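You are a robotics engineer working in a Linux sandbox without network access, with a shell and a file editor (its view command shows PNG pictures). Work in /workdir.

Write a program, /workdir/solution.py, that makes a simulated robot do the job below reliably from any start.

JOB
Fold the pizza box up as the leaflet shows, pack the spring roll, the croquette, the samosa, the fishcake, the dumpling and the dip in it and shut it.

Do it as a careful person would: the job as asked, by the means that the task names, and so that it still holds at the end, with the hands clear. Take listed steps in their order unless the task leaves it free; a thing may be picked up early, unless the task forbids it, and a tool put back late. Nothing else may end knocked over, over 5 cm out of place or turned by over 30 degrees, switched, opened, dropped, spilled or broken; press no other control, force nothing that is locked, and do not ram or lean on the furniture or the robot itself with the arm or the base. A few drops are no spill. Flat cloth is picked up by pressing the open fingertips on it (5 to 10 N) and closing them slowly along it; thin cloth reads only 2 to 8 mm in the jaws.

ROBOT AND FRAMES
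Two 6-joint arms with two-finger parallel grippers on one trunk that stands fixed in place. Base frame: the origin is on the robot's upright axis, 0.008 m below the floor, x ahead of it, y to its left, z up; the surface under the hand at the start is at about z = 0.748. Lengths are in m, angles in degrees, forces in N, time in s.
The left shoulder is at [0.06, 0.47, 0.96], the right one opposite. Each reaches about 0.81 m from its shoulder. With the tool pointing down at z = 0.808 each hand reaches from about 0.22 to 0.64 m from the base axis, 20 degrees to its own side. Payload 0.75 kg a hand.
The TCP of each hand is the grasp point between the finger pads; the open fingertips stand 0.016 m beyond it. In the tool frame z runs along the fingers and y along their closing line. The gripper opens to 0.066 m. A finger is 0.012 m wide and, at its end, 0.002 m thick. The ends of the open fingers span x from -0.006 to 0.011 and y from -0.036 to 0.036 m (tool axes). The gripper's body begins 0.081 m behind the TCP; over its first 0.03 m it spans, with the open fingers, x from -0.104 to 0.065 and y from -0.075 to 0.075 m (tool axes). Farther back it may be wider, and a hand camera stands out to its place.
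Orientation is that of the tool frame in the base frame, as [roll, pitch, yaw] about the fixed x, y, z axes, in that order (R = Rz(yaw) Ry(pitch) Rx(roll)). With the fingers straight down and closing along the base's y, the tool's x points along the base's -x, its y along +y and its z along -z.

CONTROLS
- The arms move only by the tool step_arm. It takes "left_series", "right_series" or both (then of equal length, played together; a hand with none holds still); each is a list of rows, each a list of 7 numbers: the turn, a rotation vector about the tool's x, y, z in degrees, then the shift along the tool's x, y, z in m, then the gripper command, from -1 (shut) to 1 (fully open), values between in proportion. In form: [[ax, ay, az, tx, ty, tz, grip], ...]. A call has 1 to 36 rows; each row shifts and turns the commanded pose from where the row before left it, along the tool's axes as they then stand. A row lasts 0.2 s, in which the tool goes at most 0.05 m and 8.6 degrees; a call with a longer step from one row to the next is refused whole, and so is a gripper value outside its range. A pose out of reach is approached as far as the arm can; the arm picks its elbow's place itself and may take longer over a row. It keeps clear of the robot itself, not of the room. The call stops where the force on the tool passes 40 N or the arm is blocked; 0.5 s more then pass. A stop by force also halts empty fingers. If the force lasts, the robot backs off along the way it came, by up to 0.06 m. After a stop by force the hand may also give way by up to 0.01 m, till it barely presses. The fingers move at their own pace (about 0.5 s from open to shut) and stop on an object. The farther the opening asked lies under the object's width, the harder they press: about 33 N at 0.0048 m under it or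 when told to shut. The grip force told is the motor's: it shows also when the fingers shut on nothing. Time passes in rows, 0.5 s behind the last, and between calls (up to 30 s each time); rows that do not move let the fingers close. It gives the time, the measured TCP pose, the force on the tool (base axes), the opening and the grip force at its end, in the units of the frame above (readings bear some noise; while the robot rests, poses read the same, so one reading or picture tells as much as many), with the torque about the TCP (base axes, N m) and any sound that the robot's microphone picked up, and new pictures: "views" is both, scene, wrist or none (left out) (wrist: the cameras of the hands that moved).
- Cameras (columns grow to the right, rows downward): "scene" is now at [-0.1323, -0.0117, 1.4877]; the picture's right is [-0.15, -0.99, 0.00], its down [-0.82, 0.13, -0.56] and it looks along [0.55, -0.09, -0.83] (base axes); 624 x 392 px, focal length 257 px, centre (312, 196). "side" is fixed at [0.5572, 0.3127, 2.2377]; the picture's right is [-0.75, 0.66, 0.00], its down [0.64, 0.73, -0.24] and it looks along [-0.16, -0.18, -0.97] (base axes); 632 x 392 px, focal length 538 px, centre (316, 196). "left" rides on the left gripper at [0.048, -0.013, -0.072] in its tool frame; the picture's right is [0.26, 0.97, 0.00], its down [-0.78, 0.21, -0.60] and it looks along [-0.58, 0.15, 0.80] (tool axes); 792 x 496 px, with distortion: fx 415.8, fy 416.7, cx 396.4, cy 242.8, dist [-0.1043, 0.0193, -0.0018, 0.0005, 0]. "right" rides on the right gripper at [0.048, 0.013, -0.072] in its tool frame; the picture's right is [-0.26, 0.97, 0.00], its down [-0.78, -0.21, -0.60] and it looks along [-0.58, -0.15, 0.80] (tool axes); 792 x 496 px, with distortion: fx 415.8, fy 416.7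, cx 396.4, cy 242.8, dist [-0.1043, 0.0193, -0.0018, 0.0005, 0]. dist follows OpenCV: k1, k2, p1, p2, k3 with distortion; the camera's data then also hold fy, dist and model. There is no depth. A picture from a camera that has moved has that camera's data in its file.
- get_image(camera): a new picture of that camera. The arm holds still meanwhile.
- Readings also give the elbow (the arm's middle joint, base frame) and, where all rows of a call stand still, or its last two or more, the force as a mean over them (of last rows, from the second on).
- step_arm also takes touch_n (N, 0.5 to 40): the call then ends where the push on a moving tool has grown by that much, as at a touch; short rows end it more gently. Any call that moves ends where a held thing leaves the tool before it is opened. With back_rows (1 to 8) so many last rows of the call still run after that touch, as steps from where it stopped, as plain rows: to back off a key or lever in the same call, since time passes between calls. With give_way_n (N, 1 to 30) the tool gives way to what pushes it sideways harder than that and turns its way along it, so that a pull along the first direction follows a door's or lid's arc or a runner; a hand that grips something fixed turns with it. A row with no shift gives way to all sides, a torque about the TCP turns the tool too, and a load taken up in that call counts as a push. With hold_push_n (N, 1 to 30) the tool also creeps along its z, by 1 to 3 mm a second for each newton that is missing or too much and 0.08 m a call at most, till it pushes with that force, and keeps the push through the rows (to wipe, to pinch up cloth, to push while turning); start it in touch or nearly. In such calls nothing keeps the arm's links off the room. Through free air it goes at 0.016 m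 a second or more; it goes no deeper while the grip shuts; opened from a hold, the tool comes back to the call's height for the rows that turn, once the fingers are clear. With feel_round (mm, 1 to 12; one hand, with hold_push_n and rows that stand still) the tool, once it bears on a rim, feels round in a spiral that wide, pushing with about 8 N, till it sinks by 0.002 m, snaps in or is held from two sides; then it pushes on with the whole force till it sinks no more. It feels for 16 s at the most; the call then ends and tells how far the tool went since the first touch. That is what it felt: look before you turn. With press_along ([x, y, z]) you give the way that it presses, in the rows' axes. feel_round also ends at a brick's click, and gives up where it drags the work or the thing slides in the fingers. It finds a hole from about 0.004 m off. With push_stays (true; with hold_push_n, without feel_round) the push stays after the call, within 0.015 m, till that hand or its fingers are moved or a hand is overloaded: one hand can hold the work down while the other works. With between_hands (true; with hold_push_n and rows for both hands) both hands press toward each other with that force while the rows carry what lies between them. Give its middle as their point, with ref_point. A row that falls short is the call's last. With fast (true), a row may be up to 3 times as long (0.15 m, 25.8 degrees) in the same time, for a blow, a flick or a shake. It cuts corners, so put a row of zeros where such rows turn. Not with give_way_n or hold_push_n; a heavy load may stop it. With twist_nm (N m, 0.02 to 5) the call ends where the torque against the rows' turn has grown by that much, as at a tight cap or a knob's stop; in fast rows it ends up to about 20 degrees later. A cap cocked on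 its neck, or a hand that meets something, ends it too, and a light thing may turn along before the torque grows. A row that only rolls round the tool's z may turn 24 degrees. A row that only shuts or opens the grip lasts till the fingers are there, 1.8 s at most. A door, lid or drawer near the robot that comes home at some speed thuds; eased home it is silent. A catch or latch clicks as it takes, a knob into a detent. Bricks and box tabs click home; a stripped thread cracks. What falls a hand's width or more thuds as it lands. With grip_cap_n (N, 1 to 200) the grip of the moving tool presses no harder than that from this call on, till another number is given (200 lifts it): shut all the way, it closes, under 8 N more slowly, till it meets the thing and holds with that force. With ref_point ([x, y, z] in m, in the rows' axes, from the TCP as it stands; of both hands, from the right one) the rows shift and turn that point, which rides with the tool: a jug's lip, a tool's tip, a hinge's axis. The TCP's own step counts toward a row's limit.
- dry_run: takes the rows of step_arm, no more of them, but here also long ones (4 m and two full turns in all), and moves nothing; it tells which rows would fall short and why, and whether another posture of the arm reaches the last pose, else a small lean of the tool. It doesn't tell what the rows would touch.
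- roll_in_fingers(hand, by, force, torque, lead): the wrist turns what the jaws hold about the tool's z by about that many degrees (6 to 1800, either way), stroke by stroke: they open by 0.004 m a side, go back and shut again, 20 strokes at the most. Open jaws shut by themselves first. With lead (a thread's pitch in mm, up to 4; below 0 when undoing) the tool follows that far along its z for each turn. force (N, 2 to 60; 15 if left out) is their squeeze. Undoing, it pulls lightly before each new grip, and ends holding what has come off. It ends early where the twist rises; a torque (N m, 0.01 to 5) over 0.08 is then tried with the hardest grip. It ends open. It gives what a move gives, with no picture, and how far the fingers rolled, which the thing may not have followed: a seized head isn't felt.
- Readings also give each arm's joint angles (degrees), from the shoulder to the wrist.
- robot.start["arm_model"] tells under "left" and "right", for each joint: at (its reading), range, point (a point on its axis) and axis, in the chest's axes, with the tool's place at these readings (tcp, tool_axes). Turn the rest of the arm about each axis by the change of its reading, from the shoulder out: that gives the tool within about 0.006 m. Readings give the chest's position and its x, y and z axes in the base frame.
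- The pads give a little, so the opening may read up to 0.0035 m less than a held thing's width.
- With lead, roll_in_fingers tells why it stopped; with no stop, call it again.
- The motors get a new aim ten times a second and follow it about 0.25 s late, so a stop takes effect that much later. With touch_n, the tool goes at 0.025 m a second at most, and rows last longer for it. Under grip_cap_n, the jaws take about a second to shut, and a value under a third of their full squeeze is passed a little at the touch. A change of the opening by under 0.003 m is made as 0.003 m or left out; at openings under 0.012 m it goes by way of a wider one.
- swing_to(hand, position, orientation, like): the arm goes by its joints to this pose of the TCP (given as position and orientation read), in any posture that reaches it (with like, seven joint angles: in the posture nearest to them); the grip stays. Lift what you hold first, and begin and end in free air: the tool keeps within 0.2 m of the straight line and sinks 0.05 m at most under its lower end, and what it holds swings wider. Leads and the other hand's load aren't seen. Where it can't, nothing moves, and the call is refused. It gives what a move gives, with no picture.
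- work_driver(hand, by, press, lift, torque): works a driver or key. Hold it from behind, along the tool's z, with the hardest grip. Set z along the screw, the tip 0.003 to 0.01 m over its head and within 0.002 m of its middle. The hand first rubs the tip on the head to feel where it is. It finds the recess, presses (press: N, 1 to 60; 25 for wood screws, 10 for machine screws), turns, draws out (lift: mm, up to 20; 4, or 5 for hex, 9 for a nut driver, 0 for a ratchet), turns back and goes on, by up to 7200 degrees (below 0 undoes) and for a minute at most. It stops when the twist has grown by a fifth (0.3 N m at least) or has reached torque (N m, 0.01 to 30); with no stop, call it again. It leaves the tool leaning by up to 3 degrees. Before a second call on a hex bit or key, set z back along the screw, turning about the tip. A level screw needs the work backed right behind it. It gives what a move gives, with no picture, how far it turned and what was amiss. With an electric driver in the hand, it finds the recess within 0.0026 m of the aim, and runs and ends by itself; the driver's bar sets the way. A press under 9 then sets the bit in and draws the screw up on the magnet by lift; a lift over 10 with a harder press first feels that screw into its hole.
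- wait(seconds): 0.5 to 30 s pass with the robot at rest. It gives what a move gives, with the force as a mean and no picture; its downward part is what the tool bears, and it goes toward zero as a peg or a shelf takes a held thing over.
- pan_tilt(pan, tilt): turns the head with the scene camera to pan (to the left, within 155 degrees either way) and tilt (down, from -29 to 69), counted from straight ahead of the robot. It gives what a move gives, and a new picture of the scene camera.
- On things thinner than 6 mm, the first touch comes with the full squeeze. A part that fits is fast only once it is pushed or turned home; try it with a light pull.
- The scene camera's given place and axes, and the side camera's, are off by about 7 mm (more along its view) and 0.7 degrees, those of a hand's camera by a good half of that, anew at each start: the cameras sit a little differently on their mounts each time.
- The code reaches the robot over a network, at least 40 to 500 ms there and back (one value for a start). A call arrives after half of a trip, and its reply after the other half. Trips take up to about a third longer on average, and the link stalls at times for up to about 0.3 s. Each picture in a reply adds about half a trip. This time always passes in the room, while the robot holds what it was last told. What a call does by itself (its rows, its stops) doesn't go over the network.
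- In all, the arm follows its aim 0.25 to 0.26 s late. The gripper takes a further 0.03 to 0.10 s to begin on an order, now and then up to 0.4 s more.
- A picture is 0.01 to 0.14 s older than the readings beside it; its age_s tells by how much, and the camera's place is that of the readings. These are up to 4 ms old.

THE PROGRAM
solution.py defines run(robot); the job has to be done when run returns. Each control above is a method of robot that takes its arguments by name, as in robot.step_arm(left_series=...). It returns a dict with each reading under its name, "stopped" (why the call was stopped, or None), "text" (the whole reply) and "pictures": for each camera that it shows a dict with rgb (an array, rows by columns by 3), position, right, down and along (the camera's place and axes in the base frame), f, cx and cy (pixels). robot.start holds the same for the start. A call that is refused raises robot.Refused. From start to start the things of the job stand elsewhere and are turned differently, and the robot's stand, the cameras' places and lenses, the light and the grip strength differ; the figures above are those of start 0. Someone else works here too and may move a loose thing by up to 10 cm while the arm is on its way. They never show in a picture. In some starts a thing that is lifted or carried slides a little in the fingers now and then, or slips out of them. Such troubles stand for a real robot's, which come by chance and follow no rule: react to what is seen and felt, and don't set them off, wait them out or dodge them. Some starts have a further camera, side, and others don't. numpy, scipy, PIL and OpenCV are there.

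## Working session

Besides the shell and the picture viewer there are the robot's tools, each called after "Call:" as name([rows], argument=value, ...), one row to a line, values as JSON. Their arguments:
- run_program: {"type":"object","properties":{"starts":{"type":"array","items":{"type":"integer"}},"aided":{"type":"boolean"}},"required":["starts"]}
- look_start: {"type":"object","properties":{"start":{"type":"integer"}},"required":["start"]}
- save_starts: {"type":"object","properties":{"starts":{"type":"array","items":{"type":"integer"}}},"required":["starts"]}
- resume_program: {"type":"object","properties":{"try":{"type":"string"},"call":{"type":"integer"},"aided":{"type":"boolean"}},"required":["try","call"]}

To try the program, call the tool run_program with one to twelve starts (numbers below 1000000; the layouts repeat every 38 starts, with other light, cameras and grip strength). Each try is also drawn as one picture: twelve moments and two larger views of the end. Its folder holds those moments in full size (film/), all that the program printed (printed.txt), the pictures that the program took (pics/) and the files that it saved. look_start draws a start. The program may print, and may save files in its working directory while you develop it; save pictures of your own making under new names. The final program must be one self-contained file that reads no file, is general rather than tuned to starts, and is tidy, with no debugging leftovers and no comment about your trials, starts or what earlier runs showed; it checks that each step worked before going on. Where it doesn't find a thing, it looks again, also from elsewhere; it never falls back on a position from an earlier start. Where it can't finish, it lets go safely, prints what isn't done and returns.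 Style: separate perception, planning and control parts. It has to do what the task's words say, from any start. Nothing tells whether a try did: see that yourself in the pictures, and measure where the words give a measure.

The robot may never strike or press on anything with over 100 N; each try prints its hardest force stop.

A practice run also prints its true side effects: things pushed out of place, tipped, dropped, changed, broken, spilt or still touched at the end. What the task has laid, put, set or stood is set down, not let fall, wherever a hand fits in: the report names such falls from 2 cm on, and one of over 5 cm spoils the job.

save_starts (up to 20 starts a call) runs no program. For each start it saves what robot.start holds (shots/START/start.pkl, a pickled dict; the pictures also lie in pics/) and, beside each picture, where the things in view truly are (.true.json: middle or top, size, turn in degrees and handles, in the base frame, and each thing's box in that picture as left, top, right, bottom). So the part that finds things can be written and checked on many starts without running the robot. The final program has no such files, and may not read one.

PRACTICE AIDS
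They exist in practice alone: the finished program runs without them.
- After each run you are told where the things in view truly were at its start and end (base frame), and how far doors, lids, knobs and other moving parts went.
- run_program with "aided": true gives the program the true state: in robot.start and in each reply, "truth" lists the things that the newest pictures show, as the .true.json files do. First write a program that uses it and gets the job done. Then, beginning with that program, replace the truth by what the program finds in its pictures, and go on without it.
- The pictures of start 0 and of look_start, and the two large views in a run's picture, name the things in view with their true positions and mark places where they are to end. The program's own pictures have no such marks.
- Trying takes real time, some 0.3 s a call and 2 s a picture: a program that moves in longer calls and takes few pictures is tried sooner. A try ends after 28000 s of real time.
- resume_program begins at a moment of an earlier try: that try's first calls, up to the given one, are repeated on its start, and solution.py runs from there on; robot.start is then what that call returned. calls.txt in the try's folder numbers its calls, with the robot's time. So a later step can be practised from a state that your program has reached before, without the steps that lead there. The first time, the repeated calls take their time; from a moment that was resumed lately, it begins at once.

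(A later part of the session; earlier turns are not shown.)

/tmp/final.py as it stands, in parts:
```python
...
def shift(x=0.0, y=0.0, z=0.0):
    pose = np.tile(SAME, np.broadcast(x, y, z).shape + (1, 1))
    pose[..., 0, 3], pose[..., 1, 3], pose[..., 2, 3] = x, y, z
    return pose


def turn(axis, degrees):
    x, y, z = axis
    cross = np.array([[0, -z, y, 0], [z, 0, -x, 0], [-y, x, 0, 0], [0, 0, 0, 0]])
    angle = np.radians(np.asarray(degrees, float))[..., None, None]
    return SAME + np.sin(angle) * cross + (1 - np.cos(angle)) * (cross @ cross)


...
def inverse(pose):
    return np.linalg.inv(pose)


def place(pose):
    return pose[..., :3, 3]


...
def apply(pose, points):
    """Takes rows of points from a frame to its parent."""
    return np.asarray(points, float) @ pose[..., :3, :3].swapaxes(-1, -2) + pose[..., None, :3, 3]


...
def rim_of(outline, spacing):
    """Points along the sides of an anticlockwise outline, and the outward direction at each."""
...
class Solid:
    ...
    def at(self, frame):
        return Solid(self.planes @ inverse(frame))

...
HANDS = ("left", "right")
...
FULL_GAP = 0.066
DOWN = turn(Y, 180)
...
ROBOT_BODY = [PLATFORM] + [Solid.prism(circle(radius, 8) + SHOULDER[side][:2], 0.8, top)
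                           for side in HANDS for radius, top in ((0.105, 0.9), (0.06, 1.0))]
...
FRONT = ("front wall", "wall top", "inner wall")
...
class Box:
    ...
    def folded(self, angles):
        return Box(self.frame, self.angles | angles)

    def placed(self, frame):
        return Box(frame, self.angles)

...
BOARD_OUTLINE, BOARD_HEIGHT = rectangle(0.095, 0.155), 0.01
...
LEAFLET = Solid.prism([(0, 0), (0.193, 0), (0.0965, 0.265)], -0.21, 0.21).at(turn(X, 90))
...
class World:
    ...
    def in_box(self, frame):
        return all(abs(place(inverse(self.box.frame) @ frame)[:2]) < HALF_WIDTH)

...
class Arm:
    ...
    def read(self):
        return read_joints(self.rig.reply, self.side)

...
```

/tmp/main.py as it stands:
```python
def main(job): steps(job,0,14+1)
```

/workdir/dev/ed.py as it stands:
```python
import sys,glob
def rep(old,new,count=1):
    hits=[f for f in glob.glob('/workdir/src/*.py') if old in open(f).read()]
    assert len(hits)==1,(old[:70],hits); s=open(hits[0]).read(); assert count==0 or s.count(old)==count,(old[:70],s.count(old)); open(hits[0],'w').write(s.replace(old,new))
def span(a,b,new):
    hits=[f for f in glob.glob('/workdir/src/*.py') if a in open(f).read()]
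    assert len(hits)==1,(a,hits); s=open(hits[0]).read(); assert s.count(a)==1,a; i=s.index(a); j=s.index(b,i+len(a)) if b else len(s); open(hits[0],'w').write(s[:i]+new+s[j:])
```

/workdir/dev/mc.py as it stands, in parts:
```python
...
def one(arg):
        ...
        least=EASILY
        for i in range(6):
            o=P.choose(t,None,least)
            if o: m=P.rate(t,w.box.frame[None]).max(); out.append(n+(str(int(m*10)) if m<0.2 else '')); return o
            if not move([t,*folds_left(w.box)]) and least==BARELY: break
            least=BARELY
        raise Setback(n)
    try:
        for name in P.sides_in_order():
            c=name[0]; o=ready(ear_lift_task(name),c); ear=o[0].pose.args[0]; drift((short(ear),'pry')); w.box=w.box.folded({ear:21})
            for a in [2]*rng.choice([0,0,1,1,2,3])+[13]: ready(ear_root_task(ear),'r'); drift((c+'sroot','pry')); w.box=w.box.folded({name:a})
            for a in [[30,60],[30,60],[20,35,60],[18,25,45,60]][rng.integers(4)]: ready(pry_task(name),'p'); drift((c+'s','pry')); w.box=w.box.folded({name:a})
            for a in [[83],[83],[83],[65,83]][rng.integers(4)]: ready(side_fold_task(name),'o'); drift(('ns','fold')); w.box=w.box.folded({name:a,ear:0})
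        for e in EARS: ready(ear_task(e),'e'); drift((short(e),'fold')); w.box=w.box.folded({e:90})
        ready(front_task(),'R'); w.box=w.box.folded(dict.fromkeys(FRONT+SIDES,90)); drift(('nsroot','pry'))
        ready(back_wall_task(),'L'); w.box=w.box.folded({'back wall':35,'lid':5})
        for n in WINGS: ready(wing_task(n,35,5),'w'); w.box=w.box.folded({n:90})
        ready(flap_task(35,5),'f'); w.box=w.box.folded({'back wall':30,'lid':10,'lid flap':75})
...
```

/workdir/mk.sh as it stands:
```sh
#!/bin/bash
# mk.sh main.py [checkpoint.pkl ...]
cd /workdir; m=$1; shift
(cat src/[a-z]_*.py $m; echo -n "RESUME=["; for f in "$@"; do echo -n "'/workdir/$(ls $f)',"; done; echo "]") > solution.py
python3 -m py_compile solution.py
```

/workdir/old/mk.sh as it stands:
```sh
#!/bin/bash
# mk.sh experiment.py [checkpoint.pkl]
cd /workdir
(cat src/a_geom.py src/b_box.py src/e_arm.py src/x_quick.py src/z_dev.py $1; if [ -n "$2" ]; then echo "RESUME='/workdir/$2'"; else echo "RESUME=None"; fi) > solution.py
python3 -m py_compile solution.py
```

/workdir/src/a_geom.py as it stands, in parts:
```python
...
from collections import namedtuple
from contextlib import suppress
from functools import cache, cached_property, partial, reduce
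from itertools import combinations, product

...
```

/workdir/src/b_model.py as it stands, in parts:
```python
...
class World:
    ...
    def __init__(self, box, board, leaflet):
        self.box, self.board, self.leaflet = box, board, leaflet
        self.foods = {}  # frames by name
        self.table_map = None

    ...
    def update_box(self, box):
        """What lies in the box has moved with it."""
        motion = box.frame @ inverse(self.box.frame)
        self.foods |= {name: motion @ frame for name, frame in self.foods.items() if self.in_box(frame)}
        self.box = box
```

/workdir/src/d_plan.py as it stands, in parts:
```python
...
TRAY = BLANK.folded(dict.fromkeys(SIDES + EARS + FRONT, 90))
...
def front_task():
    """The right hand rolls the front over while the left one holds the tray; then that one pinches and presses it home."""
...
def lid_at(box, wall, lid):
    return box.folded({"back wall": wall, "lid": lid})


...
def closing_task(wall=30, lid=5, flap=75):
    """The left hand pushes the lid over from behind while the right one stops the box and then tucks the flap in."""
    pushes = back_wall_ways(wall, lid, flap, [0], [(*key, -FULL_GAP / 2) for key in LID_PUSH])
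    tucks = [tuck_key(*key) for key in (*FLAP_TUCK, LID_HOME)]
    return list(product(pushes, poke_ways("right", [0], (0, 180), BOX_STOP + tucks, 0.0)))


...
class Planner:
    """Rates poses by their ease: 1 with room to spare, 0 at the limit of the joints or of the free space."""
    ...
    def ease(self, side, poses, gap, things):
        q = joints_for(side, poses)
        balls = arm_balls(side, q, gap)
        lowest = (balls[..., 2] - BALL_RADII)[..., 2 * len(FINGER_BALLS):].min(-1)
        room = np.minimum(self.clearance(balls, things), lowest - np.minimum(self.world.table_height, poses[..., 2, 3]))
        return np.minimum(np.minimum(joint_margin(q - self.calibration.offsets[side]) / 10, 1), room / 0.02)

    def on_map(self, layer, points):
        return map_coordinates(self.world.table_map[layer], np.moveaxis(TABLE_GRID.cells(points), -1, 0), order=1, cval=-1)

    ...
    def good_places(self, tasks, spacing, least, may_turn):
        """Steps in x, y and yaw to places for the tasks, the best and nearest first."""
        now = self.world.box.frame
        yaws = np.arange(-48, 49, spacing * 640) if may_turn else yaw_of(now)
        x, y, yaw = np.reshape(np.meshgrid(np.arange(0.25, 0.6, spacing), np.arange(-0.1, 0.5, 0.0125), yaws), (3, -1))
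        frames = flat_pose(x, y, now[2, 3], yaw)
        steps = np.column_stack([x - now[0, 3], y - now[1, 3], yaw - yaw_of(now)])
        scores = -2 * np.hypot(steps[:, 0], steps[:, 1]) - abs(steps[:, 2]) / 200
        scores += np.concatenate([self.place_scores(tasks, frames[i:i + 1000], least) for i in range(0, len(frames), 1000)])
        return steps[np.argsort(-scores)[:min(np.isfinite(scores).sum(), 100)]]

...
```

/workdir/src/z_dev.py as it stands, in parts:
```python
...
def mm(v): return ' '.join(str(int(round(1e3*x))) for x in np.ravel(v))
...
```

View /tmp/m.png

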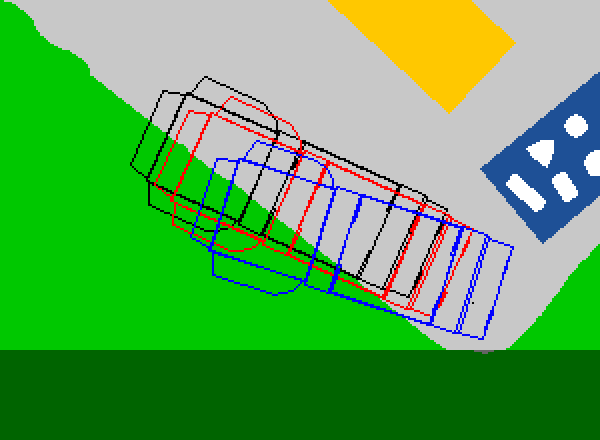

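```bash
cd /workdir; export OMP_NUM_THREADS=1; cp -r src old/src_104b; cat > src/d_zshove.py <<'E'
# ===========================================================================
# Planning: getting the board out of the way and back
# ===========================================================================

Shove = namedtuple("Shove", "side poses goal")  # hand poses in the air, before the thing and at the end; the thing's last frame


def shoves(planner, frame, outline, height, distances):
    """Ways to shove a square-cut thing along one of its axes with both open fingers, the shortest first."""
    things = planner.things() + [(solid, 0) for solid in planner.world.box.solids]
    for distance, heading in product(distances, range(0, 360, 90)):
        axis, half = frame @ turn(Z, heading), (outline @ turn(Z, heading)[:2, 0]).max()
        keys = axis @ shift(np.array([-0.018, -0.018, distance - 0.005]) - half, 0, [0.08, height, height])
        options = [Shove(side, keys @ turn(Y, lean) @ turn(Z, roll) @ DOWN, shift(*distance * axis[:3, 0]) @ frame)
                   for lean, side, roll in product((0, -15, 15, -30, 30), HANDS, (0, 180))]
        eases = [min(*planner.ease(side, poses[:2], FULL_GAP, things), planner.ease(side, poses[2], FULL_GAP, things[:1]), 0.3)
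                 for side, poses, _ in options]
        if max(eases) > 0:
            yield options[np.argmax(eases)]


def board_room(planner, frame):
    """How far the board at a frame is from the box, and how far from the table's edges and all else."""
    rim = apply(frame, rim_of(BOARD_OUTLINE, 0.01)[0])
    others = [solid.distance(rim).min() for solid in (*ROBOT_BODY, LEAFLET.at(planner.world.leaflet))]
    return min(solid.distance(rim).min() for solid in planner.world.box.solids), min(planner.on_map(0, rim).min(), *others)


def leaves_workplace(planner, board, least):
    """Whether the board at a frame leaves places where both hands get at the box, to roll the front over and to shut it."""
    world = copy(planner.world)
    world.update_board(board)
    for box, task in (TRAY.folded(dict.fromkeys(FRONT, 0)), front_task()), (lid_at(TRAY, 30, 5), closing_task()):
        world.box = box.placed(world.box.frame)
        if not len(Planner(world, planner.calibration).good_places([task], 0.0125, least, True)):
            return False
    return True


def shove_aside(planner):
    """The least shove of the board that makes room for the work; None if there is room, or if no shove helps."""
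    board = planner.world.board
    if leaves_workplace(planner, board, 0):
        return None
    enough = np.minimum(board_room(planner, board), 0.015) - 0.005
    return next((shove for shove in shoves(planner, board, BOARD_OUTLINE, 0.004, (0.035, 0.08, 0.12, 0.16, 0.2))
                 if all(board_room(planner, shove.goal) > enough) and leaves_workplace(planner, shove.goal, 0.25)), None)


def shove_back(planner):
    """The shove that brings the board nearest to where it first lay without meeting the box; None if none gains much."""
    world = planner.world

    def astray(frame):
        return np.linalg.norm(place(frame) - place(world.board_home))

    options = [shove for shove in shoves(planner, world.board, BOARD_OUTLINE, 0.004, np.arange(0.02, 0.25, 0.01))
               if astray(shove.goal) < 0.7 * astray(world.board) and board_room(planner, shove.goal)[0] > 0.005]
    return min(options, key=lambda shove: astray(shove.goal), default=None)


E
cat > /tmp/e.py <<'E'
exec(open('dev/ed.py').read())
rep('from contextlib import suppress\n','from contextlib import suppress\nfrom copy import copy\n')
rep('''        self.foods = {}  # frames by name
''','''        self.board_home = board
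        self.foods = {}  # frames by name
''')
rep('''        self.box = box

''','''        self.box = box

    def update_board(self, board):
        """So has what lies on the board."""
        motion = board @ inverse(self.board)
        self.foods = {name: frame if self.in_box(frame) else motion @ frame for name, frame in self.foods.items()}
        self.board = board

''')
rep('np.arange(-48, 49, spacing * 640)','np.arange(-64, 49, spacing * 640)')
E
python3 /tmp/e.py; python3 - <<'E'
s=open('/workdir/dev/mc.py').read()
s=s.replace("""    try:
        for name in P.sides""","""    try:
        w.board_home=w.board; sh=shove_aside(P)
        if sh: out.append('SHOVE(%s %s %ds) '%(sh.side[0],mm(place(sh.goal)-place(w.board)),time.time()-t0)); w.update_board(sh.goal)
        for name in P.sides""")
open('/workdir/dev/mc.py','w').write(s)
E
timeout 570 python3 dev/mc.py 0:1 91 395 96 271 129 81 | grep -v winding | cut -c1-330
```

```text
094_271 L5 #0: SHOVE(r 79 -15 0 9s) nrrrpp [58,25,48] o [56,25,48] frrppo [51,26,-40] eee [41,15,-40] e [33,1,-8] RLwwf [33,1,-8] {r>lrrrrr}C 34s
090_81 L5 #0: SHOVE(r 79 -14 0 10s) nrrppp [55,25,48] oofrrrrppoo [55,27,-48] e [51,25,-48] ee [36,7,-24] e [33,1,-8] RLwwf [33,1,-8] {r>lrrrrr}C 30s
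094_91 L15 #0: SHOVE(r 102 -123 0 16s) <none><none> FAIL f 17s
101_395 L15 #0: SHOVE(r 77 -92 0 14s) n1r1 SLIDE[59,27,-24] rrrpp [53,21,48] ofrrppppo [50,21,-48] eee [50,21,-8] e [50,20,-40] R [49,17,0] Lwwf [43,9,16] {lr>lr>lrr>lr}C 31s
094_129 L15 #0: <none><none> FAIL f 18s
094_96 L20 #0: nr1rpp SLIDE[41,36,-9] po [34,34,8] frrpppoo [35,40,0] e0 [39,36,-8] eee [34,30,-20]  [34,30,-20] R-1 [38,24,0] Lwwf<none>{lllr>llr>l}<none><none> FAIL C 75s
```

```bash
cd /workdir && ls && wc -l src/* && cat st.sh final.sh && diff -rq src old/src_104b
```

```text
__pycache__
calls.py
dev
final.sh
fr.sh
mk.sh
mont.py
old
out.sh
ov.sh
pics
runs
seg.sh
shots
solution.py
src
st.sh
start0
summ.py
   169 src/a_geom.py
   263 src/b_model.py
   543 src/c_see.py
   567 src/d_plan.py
   114 src/d_zfood.py
    61 src/d_zshove.py
   238 src/e_arm.py
   238 src/f_bench.py
   226 src/g_fold.py
    72 src/h_lid.py
   124 src/i_food.py
   106 src/j_shut.py
    36 src/y_run.py
   113 src/z_dev.py
  2870 total
#!/bin/bash
# st.sh first last [run_start ...]
cd /workdir; a=$1; echo "def main(job): steps(job,$1,$2+1)" > /tmp/main.py; shift; shift; cks=""
for r in "$@"; do d=runs/${r%_*}_start${r#*_}; cks="$cks $d/ck_$((a-1)).pkl"; echo -n "$d "; grep "CK $((a-1)) " $d/out.txt; done
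./mk.sh /tmp/main.py $cks
#!/bin/bash
cd /workdir; cat src/[a-y]_*.py | grep -v "#DBG" > ${1:-solution.py}; python3 -m py_compile ${1:-solution.py}
python3 - ${1:-solution.py} <<'P'
import ast,re,sys
s=open(sys.argv[1]).read(); t=ast.parse(s); names=set()
for n in ast.walk(t):
    if isinstance(n,(ast.FunctionDef,ast.ClassDef)): names.add(n.name)
    elif isinstance(n,ast.Name) and isinstance(n.ctx,ast.Store): names.add(n.id)
    elif isinstance(n,ast.alias): names.add(n.asname or n.name)
    elif isinstance(n,ast.arg): names.add(n.arg)
    elif isinstance(n,ast.Attribute) and isinstance(n.ctx,ast.Store): names.add(n.attr)
print('unused:',[n for n in sorted(names) if len(re.findall(r'\b%s\b'%n,s))<2])
for f in ast.walk(t):
    if isinstance(f,ast.FunctionDef):
        st={n.id for n in ast.walk(f) if isinstance(n,ast.Name) and isinstance(n.ctx,ast.Store)}|{a.arg for a in f.args.args}; ld={n.id for n in ast.walk(f) if isinstance(n,ast.Name) and isinstance(n.ctx,ast.Load)}
        if st-ld-{'_','self'}: print('unused local',f.name,st-ld-{'_','self'})
print(len(s.splitlines()),'lines; longest',max(map(len,s.splitlines())),'; debris',re.findall(r'dbg|snap\(|SCORES|truth|pickle|open\(',s))
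P
Files src/a_geom.py and old/src_104b/a_geom.py differ
Files src/b_model.py and old/src_104b/b_model.py differ
Files src/d_plan.py and old/src_104b/d_plan.py differ
Only in src: d_zshove.py
```

```bash
cd /workdir && cat src/d_zshove.py && cat src/y_run.py && cat src/z_dev.py && diff src/b_model.py old/src_104b/b_model.py; diff src/d_plan.py old/src_104b/d_plan.py; diff src/a_geom.py old/src_104b/a_geom.py
```

```text
# ===========================================================================
# Planning: getting the board out of the way and back
# ===========================================================================

Shove = namedtuple("Shove", "side poses goal")  # hand poses in the air, before the thing and at the end; the thing's last frame


def shoves(planner, frame, outline, height, distances):
    """Ways to shove a square-cut thing along one of its axes with both open fingers, the shortest first."""
    things = planner.things() + [(solid, 0) for solid in planner.world.box.solids]
    for distance, heading in product(distances, range(0, 360, 90)):
        axis, half = frame @ turn(Z, heading), (outline @ turn(Z, heading)[:2, 0]).max()
        keys = axis @ shift(np.array([-0.018, -0.018, distance - 0.005]) - half, 0, [0.08, height, height])
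        options = [Shove(side, keys @ turn(Y, lean) @ turn(Z, roll) @ DOWN, shift(*distance * axis[:3, 0]) @ frame)
                   for lean, side, roll in product((0, -15, 15, -30, 30), HANDS, (0, 180))]
        eases = [min(*planner.ease(side, poses[:2], FULL_GAP, things), planner.ease(side, poses[2], FULL_GAP, things[:1]), 0.3)
                 for side, poses, _ in options]
        if max(eases) > 0:
            yield options[np.argmax(eases)]


def board_room(planner, frame):
    """How far the board at a frame is from the box, and how far from the table's edges and all else."""
    rim = apply(frame, rim_of(BOARD_OUTLINE, 0.01)[0])
    others = [solid.distance(rim).min() for solid in (*ROBOT_BODY, LEAFLET.at(planner.world.leaflet))]
    return min(solid.distance(rim).min() for solid in planner.world.box.solids), min(planner.on_map(0, rim).min(), *others)


def leaves_workplace(planner, board, least):
    """Whether the board at a frame leaves places where both hands get at the box, to roll the front over and to shut it."""
    world = copy(planner.world)
    world.update_board(board)
    for box, task in (TRAY.folded(dict.fromkeys(FRONT, 0)), front_task()), (lid_at(TRAY, 30, 5), closing_task()):
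        world.box = box.placed(world.box.frame)
        if not len(Planner(world, planner.calibration).good_places([task], 0.0125, least, True)):
            return False
    return True


def shove_aside(planner):
    """The least shove of the board that makes room for the work; None if there is room, or if no shove helps."""
    board = planner.world.board
    if leaves_workplace(planner, board, 0):
        return None
    enough = np.minimum(board_room(planner, board), 0.015) - 0.005
    return next((shove for shove in shoves(planner, board, BOARD_OUTLINE, 0.004, (0.035, 0.08, 0.12, 0.16, 0.2))
                 if all(board_room(planner, shove.goal) > enough) and leaves_workplace(planner, shove.goal, 0.25)), None)


def shove_back(planner):
    """The shove that brings the board nearest to where it first lay without meeting the box; None if none gains much."""
    world = planner.world

    def astray(frame):
        return np.linalg.norm(place(frame) - place(world.board_home))

    options = [shove for shove in shoves(planner, world.board, BOARD_OUTLINE, 0.004, np.arange(0.02, 0.25, 0.01))
               if astray(shove.goal) < 0.7 * astray(world.board) and board_room(planner, shove.goal)[0] > 0.005]
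    return min(options, key=lambda shove: astray(shove.goal), default=None)


# ===========================================================================
# Control: the whole job
# ===========================================================================

STEPS = [("find the things", Bench.survey), ("fold the sides up", fold_sides), ("fold the ears in", fold_ears),
         ("roll the front wall over", fold_front), ("raise the back wall", raise_back_wall),
         ("fold the wings in", fold_wings), ("fold the lid flap in", fold_flap),
         ("bring the box to the board", bring_box_near),
         *[(f"pack the {name}", partial(pack, name=name)) for name in FOODS], ("shut the box", shut_box)]


def see_through(bench, text, step):
    """Does a step; after a setback the hands let go, look again and try anew. Tells whether the step got done."""
    for looker in None, *HANDS * 4:
        try:
            if step is Bench.survey:
                bench.rest_arms()
            elif looker:
                bench.stand_back(bench.arms[looker])
            step(bench)
            return True
        except (Setback, ValueError) as setback:
            print(f"Trying to {text}: {setback}")
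            exc(setback) #DBG
            bench.let_go()
    return False


def run(robot):
    bench = Bench(robot)
    steps = list(STEPS)
    while steps and see_through(bench, *steps[0]):
        steps.pop(0)
    with suppress(Setback):
        bench.rest_arms()
    print("Not done: " + "; ".join(text for text, _ in steps) if steps else "The box is folded, packed and shut.")

# ---- development harness ----
import pickle, builtins, time, traceback, sys
np.set_printoptions(precision=3, suppress=True, linewidth=200)
class Log:
    def __init__(s,robot):
        s.robot=robot; s.log=[]; s.start=robot.start; s.Refused=robot.Refused; s.T={}; s.age={}; s.add('start',{},robot.start)
    def add(s,n,k,r):
        s.log.append((n,k,{a:(b if a!='pictures' else {c:{x:y for x,y in p.items() if x!='rgb'} for c,p in b.items()}) for a,b in r.items() if a!='text'}))
        for c,p in r.get('pictures',{}).items():
            p['file']='c%04d_%s.jpg'%(s.n(),c); cv2.imwrite(p['file'],p['rgb'][...,::-1],[cv2.IMWRITE_JPEG_QUALITY,95,cv2.IMWRITE_JPEG_SAMPLING_FACTOR,cv2.IMWRITE_JPEG_SAMPLING_FACTOR_444])
        if n=='step_arm': s.T={}
        for t in r.get('truth',[]) if r.get('pictures') else []: s.T[t['name'].replace('pizza box ','').replace('left','near').replace('right','far').replace('lid wing','wing')]=t
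        if r.get('stopped'): dbg('STOPPED',r['stopped'][:110])
        if r.get('heard'): dbg('HEARD',r['heard'])
        for a in r:
            if 'leant' in a or 'out of reach' in a: dbg('NOTE',a,r[a])
    def n(s): return len(s.log)-1+CALL0
    def __getattr__(s,n):
        if n.startswith('__'): raise AttributeError(n)
        def f(**k):
            if TAPE and s.n()<TAPE['upto']:
                n0,k0,r=TAPE['log'][s.n()+1-TAPE['n0']]; assert n0==n,(s.n(),n0,n)
                for h in k:
                    if 'series' in h and (np.shape(k[h])!=np.shape(k0.get(h)) or abs(np.subtract(k[h],k0[h])).max()>1e-4): dbg('TAPE differs')
                r=dict(r,pictures={c:dict(p,rgb=cv2.imread(TAPE['dir']+'/c%04d_%s.jpg'%(s.n()+1,c))[...,::-1]) for c,p in r.get('pictures',{}).items()})
            else: r=getattr(s.robot,n)(**k)
            s.add(n,k,r); return r
        return f
def dbg(*a): builtins.print('[%d]'%LOG.n() if LOG else '',*a,file=OUT or sys.stdout,flush=True)
def short(n): return ''.join(w[0] for w in n.split())+('g' if 'wing' in n else '')
def mm(v): return ' '.join(str(int(round(1e3*x))) for x in np.ravel(v))
class _P(pickle.Pickler):
    def persistent_id(s,o):
        if o is LOG and o is not None: return 'LOG'
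        if (isinstance(o,type) or type(o) is type(dbg)) and globals().get(o.__name__) is o and o.__module__==Log.__module__: return o.__name__
class _U(pickle.Unpickler):
    def persistent_load(s,i): return globals()[i]
def dump(name,state):
    with open(name,'wb') as f: _P(f).dump(state)
def load(name): return _U(open(name,'rb')).load()
def checkpoint(name,state): dump('ck_%s.pkl'%name.replace(' ','_'),(LOG.n(),state)); dbg('CK',name,'t=%d real=%d'%(state.rig.reply['clock'],time.time()-T0))
def light(v): return dict(camera=v.camera,joints=v.joints,gaps=v.gaps,picture={k:x for k,x in v.picture.items() if k!='rgb'})
def box_report(b,names=()):
    T=LOG.T; t=T.get('pizza box'); s='box %s y%.1f'%(mm(place(b.frame)[:2]),yaw_of(b.frame))
    if t: s+=' err %s %.1f t%g'%(mm(place(b.frame)-t['centre']),yaw_of(b.frame)-t['yaw'],t['tilt'])
    for n in PANELS:
        tv=T.get(n,{}).get('now')
        if n in names or (tv is not None and abs(tv-b.angles[n])>6): s+=' %s%s=%d'%('' if n in names else '!',short(n),round(b.angles[n]))+('' if tv is None else '/%d'%round(tv))
    return s
TAPE={}
def taped(): return TAPE and LOG.n()<TAPE['upto'] and 'truth' not in TAPE['log'][0][2]
def tape(d,upto):
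    d='/workdir/runs/'+d; L=pickle.load(open(d+'/log.pkl','rb')); TAPE.update(dir=d,log=L,upto=upto,n0=load(d+'/ck_end.pkl')[0]-len(L)+1)
    looks={l['n']:l['result'] for l in load(d+'/looks.pkl')[2]}; f=track_box
    def g(*a,**k):
        if LOG.n()>upto: return f(*a,**k)
        if looks[LOG.n()] is None: raise Setback('taped')
        return Box(*looks[LOG.n()])
    globals()['track_box']=g
def snap(*cams):
    if 'truth' not in LOG.start or taped(): return
    for c in cams: r=LOG.get_image(camera=c)
    t=LOG.T.get('pizza box'); R=[x for n,k,x in LOG.log if 'clock' in x and 'left_wrist_force' in x][-1]; h=cams[0]
    dbg('snap',*([mm(t['centre']),'y%g t%g'%(t['yaw'],t['tilt'])] if t else []),*['%s%d'%(short(n),round(LOG.T[n]['now'])) for n in PANELS if n in LOG.T and abs(LOG.T[n]['now'])>1],'F%d,%d,%d g%.1f'%(*R[h+'_wrist_force'],R[h+'_finger_gap']*1e3))
def fsnap(arm,name):
    if 'truth' not in LOG.start or taped(): return
    LOG.get_image(camera=arm.side); t=LOG.T.get(name); dbg('  ',name,*([mm(t['centre']),'y%g t%g'%(t['yaw'],t['tilt']),'in hand',mm(apply(inverse(arm.hand),t['centre']))] if t else []),'g%.1f f%.1f'%(arm.gap*1e3,arm.rig.reply[arm.side+'_finger_force']))
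LOOKS=[]; FLOOKS=[]
def _foods(r,views,names,middle,reach,height,solids=()):
    a=(middle,reach,height,solids)
    FLOOKS.append(dict(views=[light(v) for v in views],names=list(names),args=a,truth=dict(LOG.T),result=r)); dump('flooks.pkl',FLOOKS); T=LOG.T
    dbg('foods',len(FLOOKS)-1,*[n[:3]+'%d'%(100*SCORES.get(n,0))+(':none' if n not in r else ':?' if n not in T else ':'+mm((place(r[n])-T[n]['centre'])[:2]).replace(' ',',')) for n in names])
def wrap(owner,name,after):
    get,put=(owner.__getitem__,owner.__setitem__) if isinstance(owner,dict) else (partial(getattr,owner),partial(setattr,owner)); f=get(name)
    def g(*a,**k):
        try: r=f(*a,**k)
        except Setback as e:
            if LOG: after(e,*a,**k)
            raise
        if LOG: after(r,*a,**k)
        return r
    put(name,g)
def _track(r,views,world,ranges,*a,**k):
    bad=isinstance(r,Setback); LOOKS.append(dict(n=LOG.n(),views=[light(v) for v in views],frame=world.box.frame,angles=world.box.angles,ranges=ranges,truth=dict(LOG.T),result=None if bad else (r.frame,r.angles)))
    dbg('look',len(LOOKS)-1,*(('FAIL',r,box_report(world.box,ranges)) if bad else (box_report(r,ranges),)))
def _survey(r,b):
    if isinstance(r,Setback): return
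    c=b.rig.calibration; T={t['name']:t for n,k,x in LOG.log for t in x.get('truth',[])}; LOG.T={'pizza box':T['pizza box']} if T else {}
    dbg('survey',box_report(b.box),'leaf',mm(place(b.world.leaflet)[:2]),round(yaw_of(b.world.leaflet)),'off',*[o.round(1) for o in c.offsets.values()],*[n[:2]+(str(round(1e3*np.linalg.norm((place(F)-T[n]['centre'])[:2]))) if n in T else '') for n,F in b.world.foods.items()])
def _cal(r,views,*a): dump('survey.pkl',[light(v) for v in views])
wrap(globals(),'find_foods',_foods); wrap(globals(),'track_box',_track); wrap(globals(),'calibrate',_cal); wrap(globals(),'find_things',_cal); wrap(Bench,'survey',_survey)
def wayname(w): return w.side[0]+str([round(float(x),3) if not isinstance(x,str) else short(x) for x in w.pose.args]+[float(x) for x in w.pose.keywords.values()]).replace(' ','').replace("'",'').replace('.0,',',').replace('.0]',']')
wrap(Planner,'find_move',lambda r,*a:dbg('MOVE',*((r,) if isinstance(r,Setback) else (r[0] and wayname(r[0]),'to',mm(place(r[1][-1])[:2]),round(yaw_of(r[1][-1]))))))
wrap(Bench,'get_ready',lambda r,*a:isinstance(r,Setback) or dbg('ready',*[wayname(w) for w in r]))
wrap(Arm,'grip_card',lambda r,a:0.0012<a.gap<0.003 or dbg('grip gap',a.gap))
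STEPS[0]=(STEPS[0][0],Bench.survey)
def exc(e): dbg('EXC',[(f.name,f.lineno) for f in traceback.extract_tb(e.__traceback__) if f.name not in('g','run','main','steps','see_through')],repr(e))
def steps(job,a,b=99):
    for i,(text,action) in list(enumerate(STEPS))[a:b]:
        if not see_through(job,text,action): dbg('GAVE UP',text); job.rest_arms(); return
        checkpoint(str(i),job); save(job)
def save(job): pickle.dump(LOG.log,open('log.pkl','wb')); dump('looks.pkl',(job.rig.calibration,job.world,LOOKS))
LOG=OUT=None; CALL0=0; T0=time.time()
def run(robot):
    global LOG,OUT,CALL0,T0
    OUT=open('out.txt','w'); LOG=Log(robot); T0=time.time()
    if RESUME and robot.start['clock']>1:
        CALL0,job=min(map(load,RESUME),key=lambda c:sum(np.linalg.norm(np.subtract(c[1].rig.reply[h+'_position'],robot.start[h+'_position'])) for h in HANDS) if 'left_position' in robot.start else abs(c[1].rig.reply['clock']+1-robot.start['clock']))
    else: job=Bench(LOG)
    try: main(job)
    except Exception as e: exc(e)
    finally: save(job); checkpoint('end',job)
232d231
<         self.board_home = board
256,261d254
< 
<     def update_board(self, board):
<         """So has what lies on the board."""
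<         motion = board @ inverse(self.board)
<         self.foods = {name: frame if self.in_box(frame) else motion @ frame for name, frame in self.foods.items()}
<         self.board = board
465c465
<         yaws = np.arange(-64, 49, spacing * 640) if may_turn else yaw_of(now)
---
>         yaws = np.arange(-48, 49, spacing * 640) if may_turn else yaw_of(now)
10d9
< from copy import copy
```

```bash
cd /workdir && cp -r src old/src_shove_wip && rm -r src && cp -r old/src_104b src && ./final.sh && cp solution.py old/solution_final_105.py && rm -r src && cp -r old/src_shove_wip src && head -40 solution.py && tail -20 solution.py
```

```text
unused: []
2649 lines; longest 133 ; debris []
"""Folds a flat pizza box blank, packs six foods in it and shuts it.

The parts, in this order: geometry, models of the robot and the things,
perception, planning, and control (one arm, then the job).
"""

import re
from collections import namedtuple
from contextlib import suppress
from functools import cache, cached_property, partial, reduce
from itertools import combinations, product

import cv2
import numpy as np
from scipy.ndimage import distance_transform_edt, label, map_coordinates
from scipy.optimize import least_squares
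from scipy.signal import fftconvolve
from scipy.sparse.csgraph import shortest_path
from scipy.spatial import ConvexHull
from scipy.spatial.distance import cdist
from scipy.spatial.transform import Rotation


class Setback(Exception):
    """Something could not be found, planned or done."""


# ===========================================================================
# Geometry (metres and degrees; poses are 4 x 4 matrices or stacks of them)
# ===========================================================================

X, Y, Z = np.eye(3)
SAME = np.eye(4)


def unit(v):
    v = np.asarray(v, float)
    return v / np.maximum(np.linalg.norm(v, axis=-1, keepdims=True), 1e-12)


            if step is Bench.survey:
                bench.rest_arms()
            elif looker:
                bench.stand_back(bench.arms[looker])
            step(bench)
            return True
        except (Setback, ValueError) as setback:
            print(f"Trying to {text}: {setback}")
            bench.let_go()
    return False


def run(robot):
    bench = Bench(robot)
    steps = list(STEPS)
    while steps and see_through(bench, *steps[0]):
        steps.pop(0)
    with suppress(Setback):
        bench.rest_arms()
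    print("Not done: " + "; ".join(text for text, _ in steps) if steps else "The box is folded, packed and shut.")
```

Call:
run_program(starts=[451,452,453,454,455,456,457,458,459,460,461,462])

```text
start 451: the program ran to its end; ended at 1784 s after 931 calls; force stops 2, the hardest at 40 N; side effects: none; picture: runs/105_start451/film.png
truly, at the start (base frame, m): pizza box middle [0.385, 0.206, 0.732], turned 3.0 degrees; spring roll middle [0.383, -0.373, 0.752], turned -5.0 degrees; pizza box inside top [0.385, 0.208, 0.733], turned 3.0 degrees; croquette middle [0.433, -0.312, 0.753], turned -14.0 degrees; samosa middle [0.351, -0.284, 0.751], turned 1.0 degrees; fishcake middle [0.45, -0.233, 0.749], turned -9.0 degrees; dumpling middle [0.369, -0.205, 0.753], turned -17.0 degrees; dip middle [0.419, -0.142, 0.756], turned 6.0 degrees; chopping board middle [0.401, -0.256, 0.735], turned -9.0 degrees; pizza box front wall middle [0.391, 0.074, 0.732], turned to -0.0 degrees (shut 90.0, open 0.0); pizza box wall top middle [0.392, 0.045, 0.732], turned to -0.0 degrees (shut 90.0, open 0.0); pizza box left front ear middle [0.264, 0.068, 0.732], turned to -0.0 degrees (shut 90.0, open 0.0); pizza box inner wall middle [0.394, 0.017, 0.732], turned to 0.0 degrees (shut 90.0, open 0.0); pizza box left side middle [0.258, 0.2, 0.732], turned to 0.0 degrees (shut 90.0, open 0.0); pizza box right front ear middle [0.518, 0.08, 0.732], turned to -0.0 degrees (shut 90.0, open 0.0); pizza box right side middle [0.512, 0.212, 0.732], turned to 0.0 degrees (shut 90.0, open 0.0)
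truly, at the end (base frame, m): pizza box middle [0.331, 0.064, 0.732], turned -8.0 degrees; spring roll middle [0.289, 0.11, 0.745], turned -97.0 degrees; pizza box inside top [0.331, 0.066, 0.733], turned -8.0 degrees; croquette middle [0.383, 0.077, 0.746], turned 83.0 degrees; samosa middle [0.35, 0.116, 0.744], turned -97.0 degrees; fishcake middle [0.331, 0.06, 0.742], turned -18.0 degrees; dumpling middle [0.365, 0.014, 0.746], turned -24.0 degrees; dip middle [0.285, 0.023, 0.749], turned -3.0 degrees; chopping board middle [0.401, -0.256, 0.735], turned -9.0 degrees; pizza box left back ear middle [0.274, 0.177, 0.758], turned to 89.5 degrees (shut 90.0, open 0.0); pizza box back wall middle [0.346, 0.171, 0.758], turned to 88.0 degrees (shut 90.0, open 0.0); pizza box right back ear middle [0.418, 0.156, 0.758], turned to 89.5 degrees (shut 90.0, open 0.0)
truly, parts that move: pizza box front wall turns from 90 (shut) to 0 (open) degrees: -0 at the start, -0 to 91.4 on the way, 89.4 at the end; pizza box wall top turns from 90 (shut) to 0 (open) degrees: -0 at the start, -0 to 97.5 on the way, 91.4 at the end; pizza box left front ear turns from 90 (shut) to 0 (open) degrees: -0 at the start, -4.7 to 157.5 on the way, 89.6 at the end; pizza box inner wall turns from 90 (shut) to 0 (open) degrees: 0 at the start, 0 to 108.8 on the way, 87.8 at the end; pizza box left side turns from 90 (shut) to 0 (open) degrees: 0 at the start, 0 to 137.7 on the way, 89.9 at the end; pizza box right front ear turns from 90 (shut) to 0 (open) degrees: -0 at the start, -12 to 157.4 on the way, 89.6 at the end; pizza box right side turns from 90 (shut) to 0 (open) degrees: 0 at the start, -0.1 to 141.6 on the way, 89.6 at the end; pizza box back wall turns from 90 (shut) to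 0 (open) degrees: -0 at the start, -1.2 to 90.6 on the way, 88 at the end
Trying to fold the sides up: the left arm was stopped in row 4 (left hand): the force on the tool passed its limit at 40 N (the readings are from after the stop); the commanded pose is now the measured one
Trying to fold the sides up: the left arm was stopped in row 6 (left hand): the force on the tool passed its limit at 40 N (the readings are from after the stop); the commanded pose is now the measured one
The box is folded, packed and shut.

start 452: the program ran to its end; ended at 1998 s after 981 calls; force stops 0; side effects: none; picture: runs/105_start452/film.png
truly, at the start (base frame, m): pizza box middle [0.336, 0.052, 0.745], turned 14.0 degrees; spring roll middle [0.534, -0.224, 0.766], turned 112.0 degrees; pizza box inside top [0.336, 0.053, 0.747], turned 14.0 degrees; croquette middle [0.457, -0.206, 0.767], turned 103.0 degrees; samosa middle [0.469, -0.292, 0.764], turned 118.0 degrees; fishcake middle [0.379, -0.226, 0.763], turned 108.0 degrees; dumpling middle [0.39, -0.311, 0.767], turned 100.0 degrees; dip middle [0.311, -0.294, 0.769], turned 123.0 degrees; pizza box left side middle [0.213, 0.021, 0.745], turned to 0.0 degrees (shut 90.0, open 0.0); pizza box front wall middle [0.368, -0.077, 0.745], turned to -0.0 degrees (shut 90.0, open 0.0); pizza box left front ear middle [0.245, -0.107, 0.745], turned to -0.0 degrees (shut 90.0, open 0.0); pizza box wall top middle [0.375, -0.105, 0.745], turned to -0.0 degrees (shut 90.0, open 0.0); pizza box inner wall middle [0.382, -0.132, 0.745], turned to 0.0 degrees (shut 90.0, open 0.0); pizza box back wall middle [0.305, 0.18, 0.745], turned to -0.0 degrees (shut 90.0, open 0.0); pizza box left back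 ear middle [0.181, 0.149, 0.745], turned to 0.0 degrees (shut 90.0, open 0.0); pizza box right side middle [0.46, 0.082, 0.745], turned to 0.0 degrees (shut 90.0, open 0.0)
truly, at the end (base frame, m): pizza box middle [0.339, 0.082, 0.745], turned 0.0 degrees; spring roll middle [0.284, 0.114, 0.759], turned -88.0 degrees; croquette middle [0.389, 0.11, 0.76], turned 88.0 degrees; samosa middle [0.342, 0.139, 0.757], turned 30.0 degrees; fishcake middle [0.342, 0.075, 0.756], turned 106.0 degrees; dumpling middle [0.377, 0.035, 0.76], turned 103.0 degrees; dip middle [0.298, 0.033, 0.762], turned 122.0 degrees; chopping board middle [0.422, -0.263, 0.749], turned 107.0 degrees; pizza box left back ear middle [0.265, 0.186, 0.771], turned to 89.5 degrees (shut 90.0, open 0.0); pizza box back wall middle [0.338, 0.19, 0.771], turned to 88.0 degrees (shut 90.0, open 0.0); pizza box right back ear middle [0.412, 0.185, 0.771], turned to 90.2 degrees (shut 90.0, open 0.0); pizza box lid middle [0.339, 0.089, 0.797], turned to 91.6 degrees (shut 90.0, open 0.0); pizza box left lid wing middle [0.243, 0.085, 0.777], turned to 93.4 degrees (shut 90.0, open 0.0)
truly, parts that move: pizza box left side turns from 90 (shut) to 0 (open) degrees: 0 at the start, -0.1 to 138.3 on the way, 89.3 at the end; pizza box front wall turns from 90 (shut) to 0 (open) degrees: -0 at the start, -2.4 to 91.4 on the way, 89.5 at the end; pizza box left front ear turns from 90 (shut) to 0 (open) degrees: -0 at the start, -6 to 157.4 on the way, 89.6 at the end; pizza box wall top turns from 90 (shut) to 0 (open) degrees: -0 at the start, -0.1 to 98 on the way, 84.3 at the end; pizza box inner wall turns from 90 (shut) to 0 (open) degrees: 0 at the start, -0.1 to 109.1 on the way, 94.8 at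 the end; pizza box back wall turns from 90 (shut) to 0 (open) degrees: -0 at the start, -0.7 to 90.6 on the way, 88 at the end; pizza box left back ear turns from 90 (shut) to 0 (open) degrees: 0 at the start, -6.1 to 156.8 on the way, 89.5 at the end; pizza box right side turns from 90 (shut) to 0 (open) degrees: 0 at the start, -0.1 to 136.6 on the way, 89.2 at the end
The box is folded, packed and shut.

start 453: the program ran to its end; ended at 2037 s after 928 calls; force stops 0; side effects: none; picture: runs/105_start453/film.png
truly, at the start (base frame, m): pizza box middle [0.364, 0.124, 0.734], turned 0.0 degrees; spring roll middle [0.48, -0.417, 0.754], turned -3.0 degrees; pizza box inside top [0.364, 0.126, 0.735], turned 0.0 degrees; croquette middle [0.528, -0.354, 0.755], turned -12.0 degrees; samosa middle [0.445, -0.329, 0.753], turned 3.0 degrees; fishcake middle [0.543, -0.275, 0.751], turned -7.0 degrees; dumpling middle [0.46, -0.25, 0.755], turned -15.0 degrees; dip middle [0.509, -0.185, 0.758], turned 8.0 degrees; pizza box left front ear middle [0.237, -0.008, 0.734], turned to -0.0 degrees (shut 90.0, open 0.0); pizza box front wall middle [0.364, -0.008, 0.734], turned to -0.0 degrees (shut 90.0, open 0.0); pizza box wall top middle [0.364, -0.037, 0.734], turned to -0.0 degrees (shut 90.0, open 0.0); pizza box inner wall middle [0.363, -0.066, 0.734], turned to 0.0 degrees (shut 90.0, open 0.0); pizza box left side middle [0.237, 0.124, 0.734], turned to -0.0 degrees (shut 90.0, open 0.0); pizza box right front ear middle [0.491, -0.009, 0.734], turned to -0.0 degrees (shut 90.0, open 0.0); chopping board middle [0.495, -0.299, 0.737], turned -7.0 degrees; pizza box right side middle [0.491, 0.124, 0.734], turned to 0.0 degrees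 (shut 90.0, open 0.0)
truly, at the end (base frame, m): pizza box middle [0.357, 0.064, 0.734], turned 1.0 degrees; spring roll middle [0.304, 0.093, 0.747], turned -90.0 degrees; pizza box inside top [0.357, 0.065, 0.735], turned 1.0 degrees; croquette middle [0.409, 0.083, 0.748], turned -91.0 degrees; samosa middle [0.368, 0.113, 0.746], turned -86.0 degrees; fishcake middle [0.356, 0.059, 0.744], turned -7.0 degrees; dumpling middle [0.397, 0.01, 0.748], turned -15.0 degrees; dip middle [0.32, 0.015, 0.751], turned 10.0 degrees; pizza box left back ear middle [0.282, 0.166, 0.76], turned to 89.6 degrees (shut 90.0, open 0.0); pizza box back wall middle [0.355, 0.171, 0.76], turned to 89.1 degrees (shut 90.0, open 0.0); chopping board middle [0.495, -0.299, 0.737], turned -7.0 degrees; pizza box right back ear middle [0.429, 0.167, 0.76], turned to 91.1 degrees (shut 90.0, open 0.0)
truly, parts that move: pizza box left front ear turns from 90 (shut) to 0 (open) degrees: -0 at the start, -4.7 to 158.3 on the way, 89.6 at the end; pizza box front wall turns from 90 (shut) to 0 (open) degrees: -0 at the start, -0.6 to 91.4 on the way, 89.4 at the end; pizza box wall top turns from 90 (shut) to 0 (open) degrees: -0 at the start, -0.1 to 98.4 on the way, 90.2 at the end; pizza box inner wall turns from 90 (shut) to 0 (open) degrees: 0 at the start, 0 to 108.5 on the way, 89 at the end; pizza box left side turns from 90 (shut) to 0 (open) degrees: -0 at the start, -0.1 to 137.7 on the way, 89.8 at the end; pizza box right front ear turns from 90 (shut) to 0 (open) degrees: -0 at the start, -12.3 to 158.7 on the way, 89.6 at the end; pizza box right side turns from 90 (shut) to 0 (open) degrees: 0 at the start, -0.1 to 141.8 on the way, 89.5 at the end; pizza box left back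 ear turns from 90 (shut) to 0 (open) degrees: 0 at the start, -4.9 to 157.1 on the way, 89.6 at the end
The box is folded, packed and shut.

start 454: the program ran to its end; ended at 1940 s after 929 calls; force stops 1, the hardest at 40 N; side effects: none; picture: runs/105_start454/film.png
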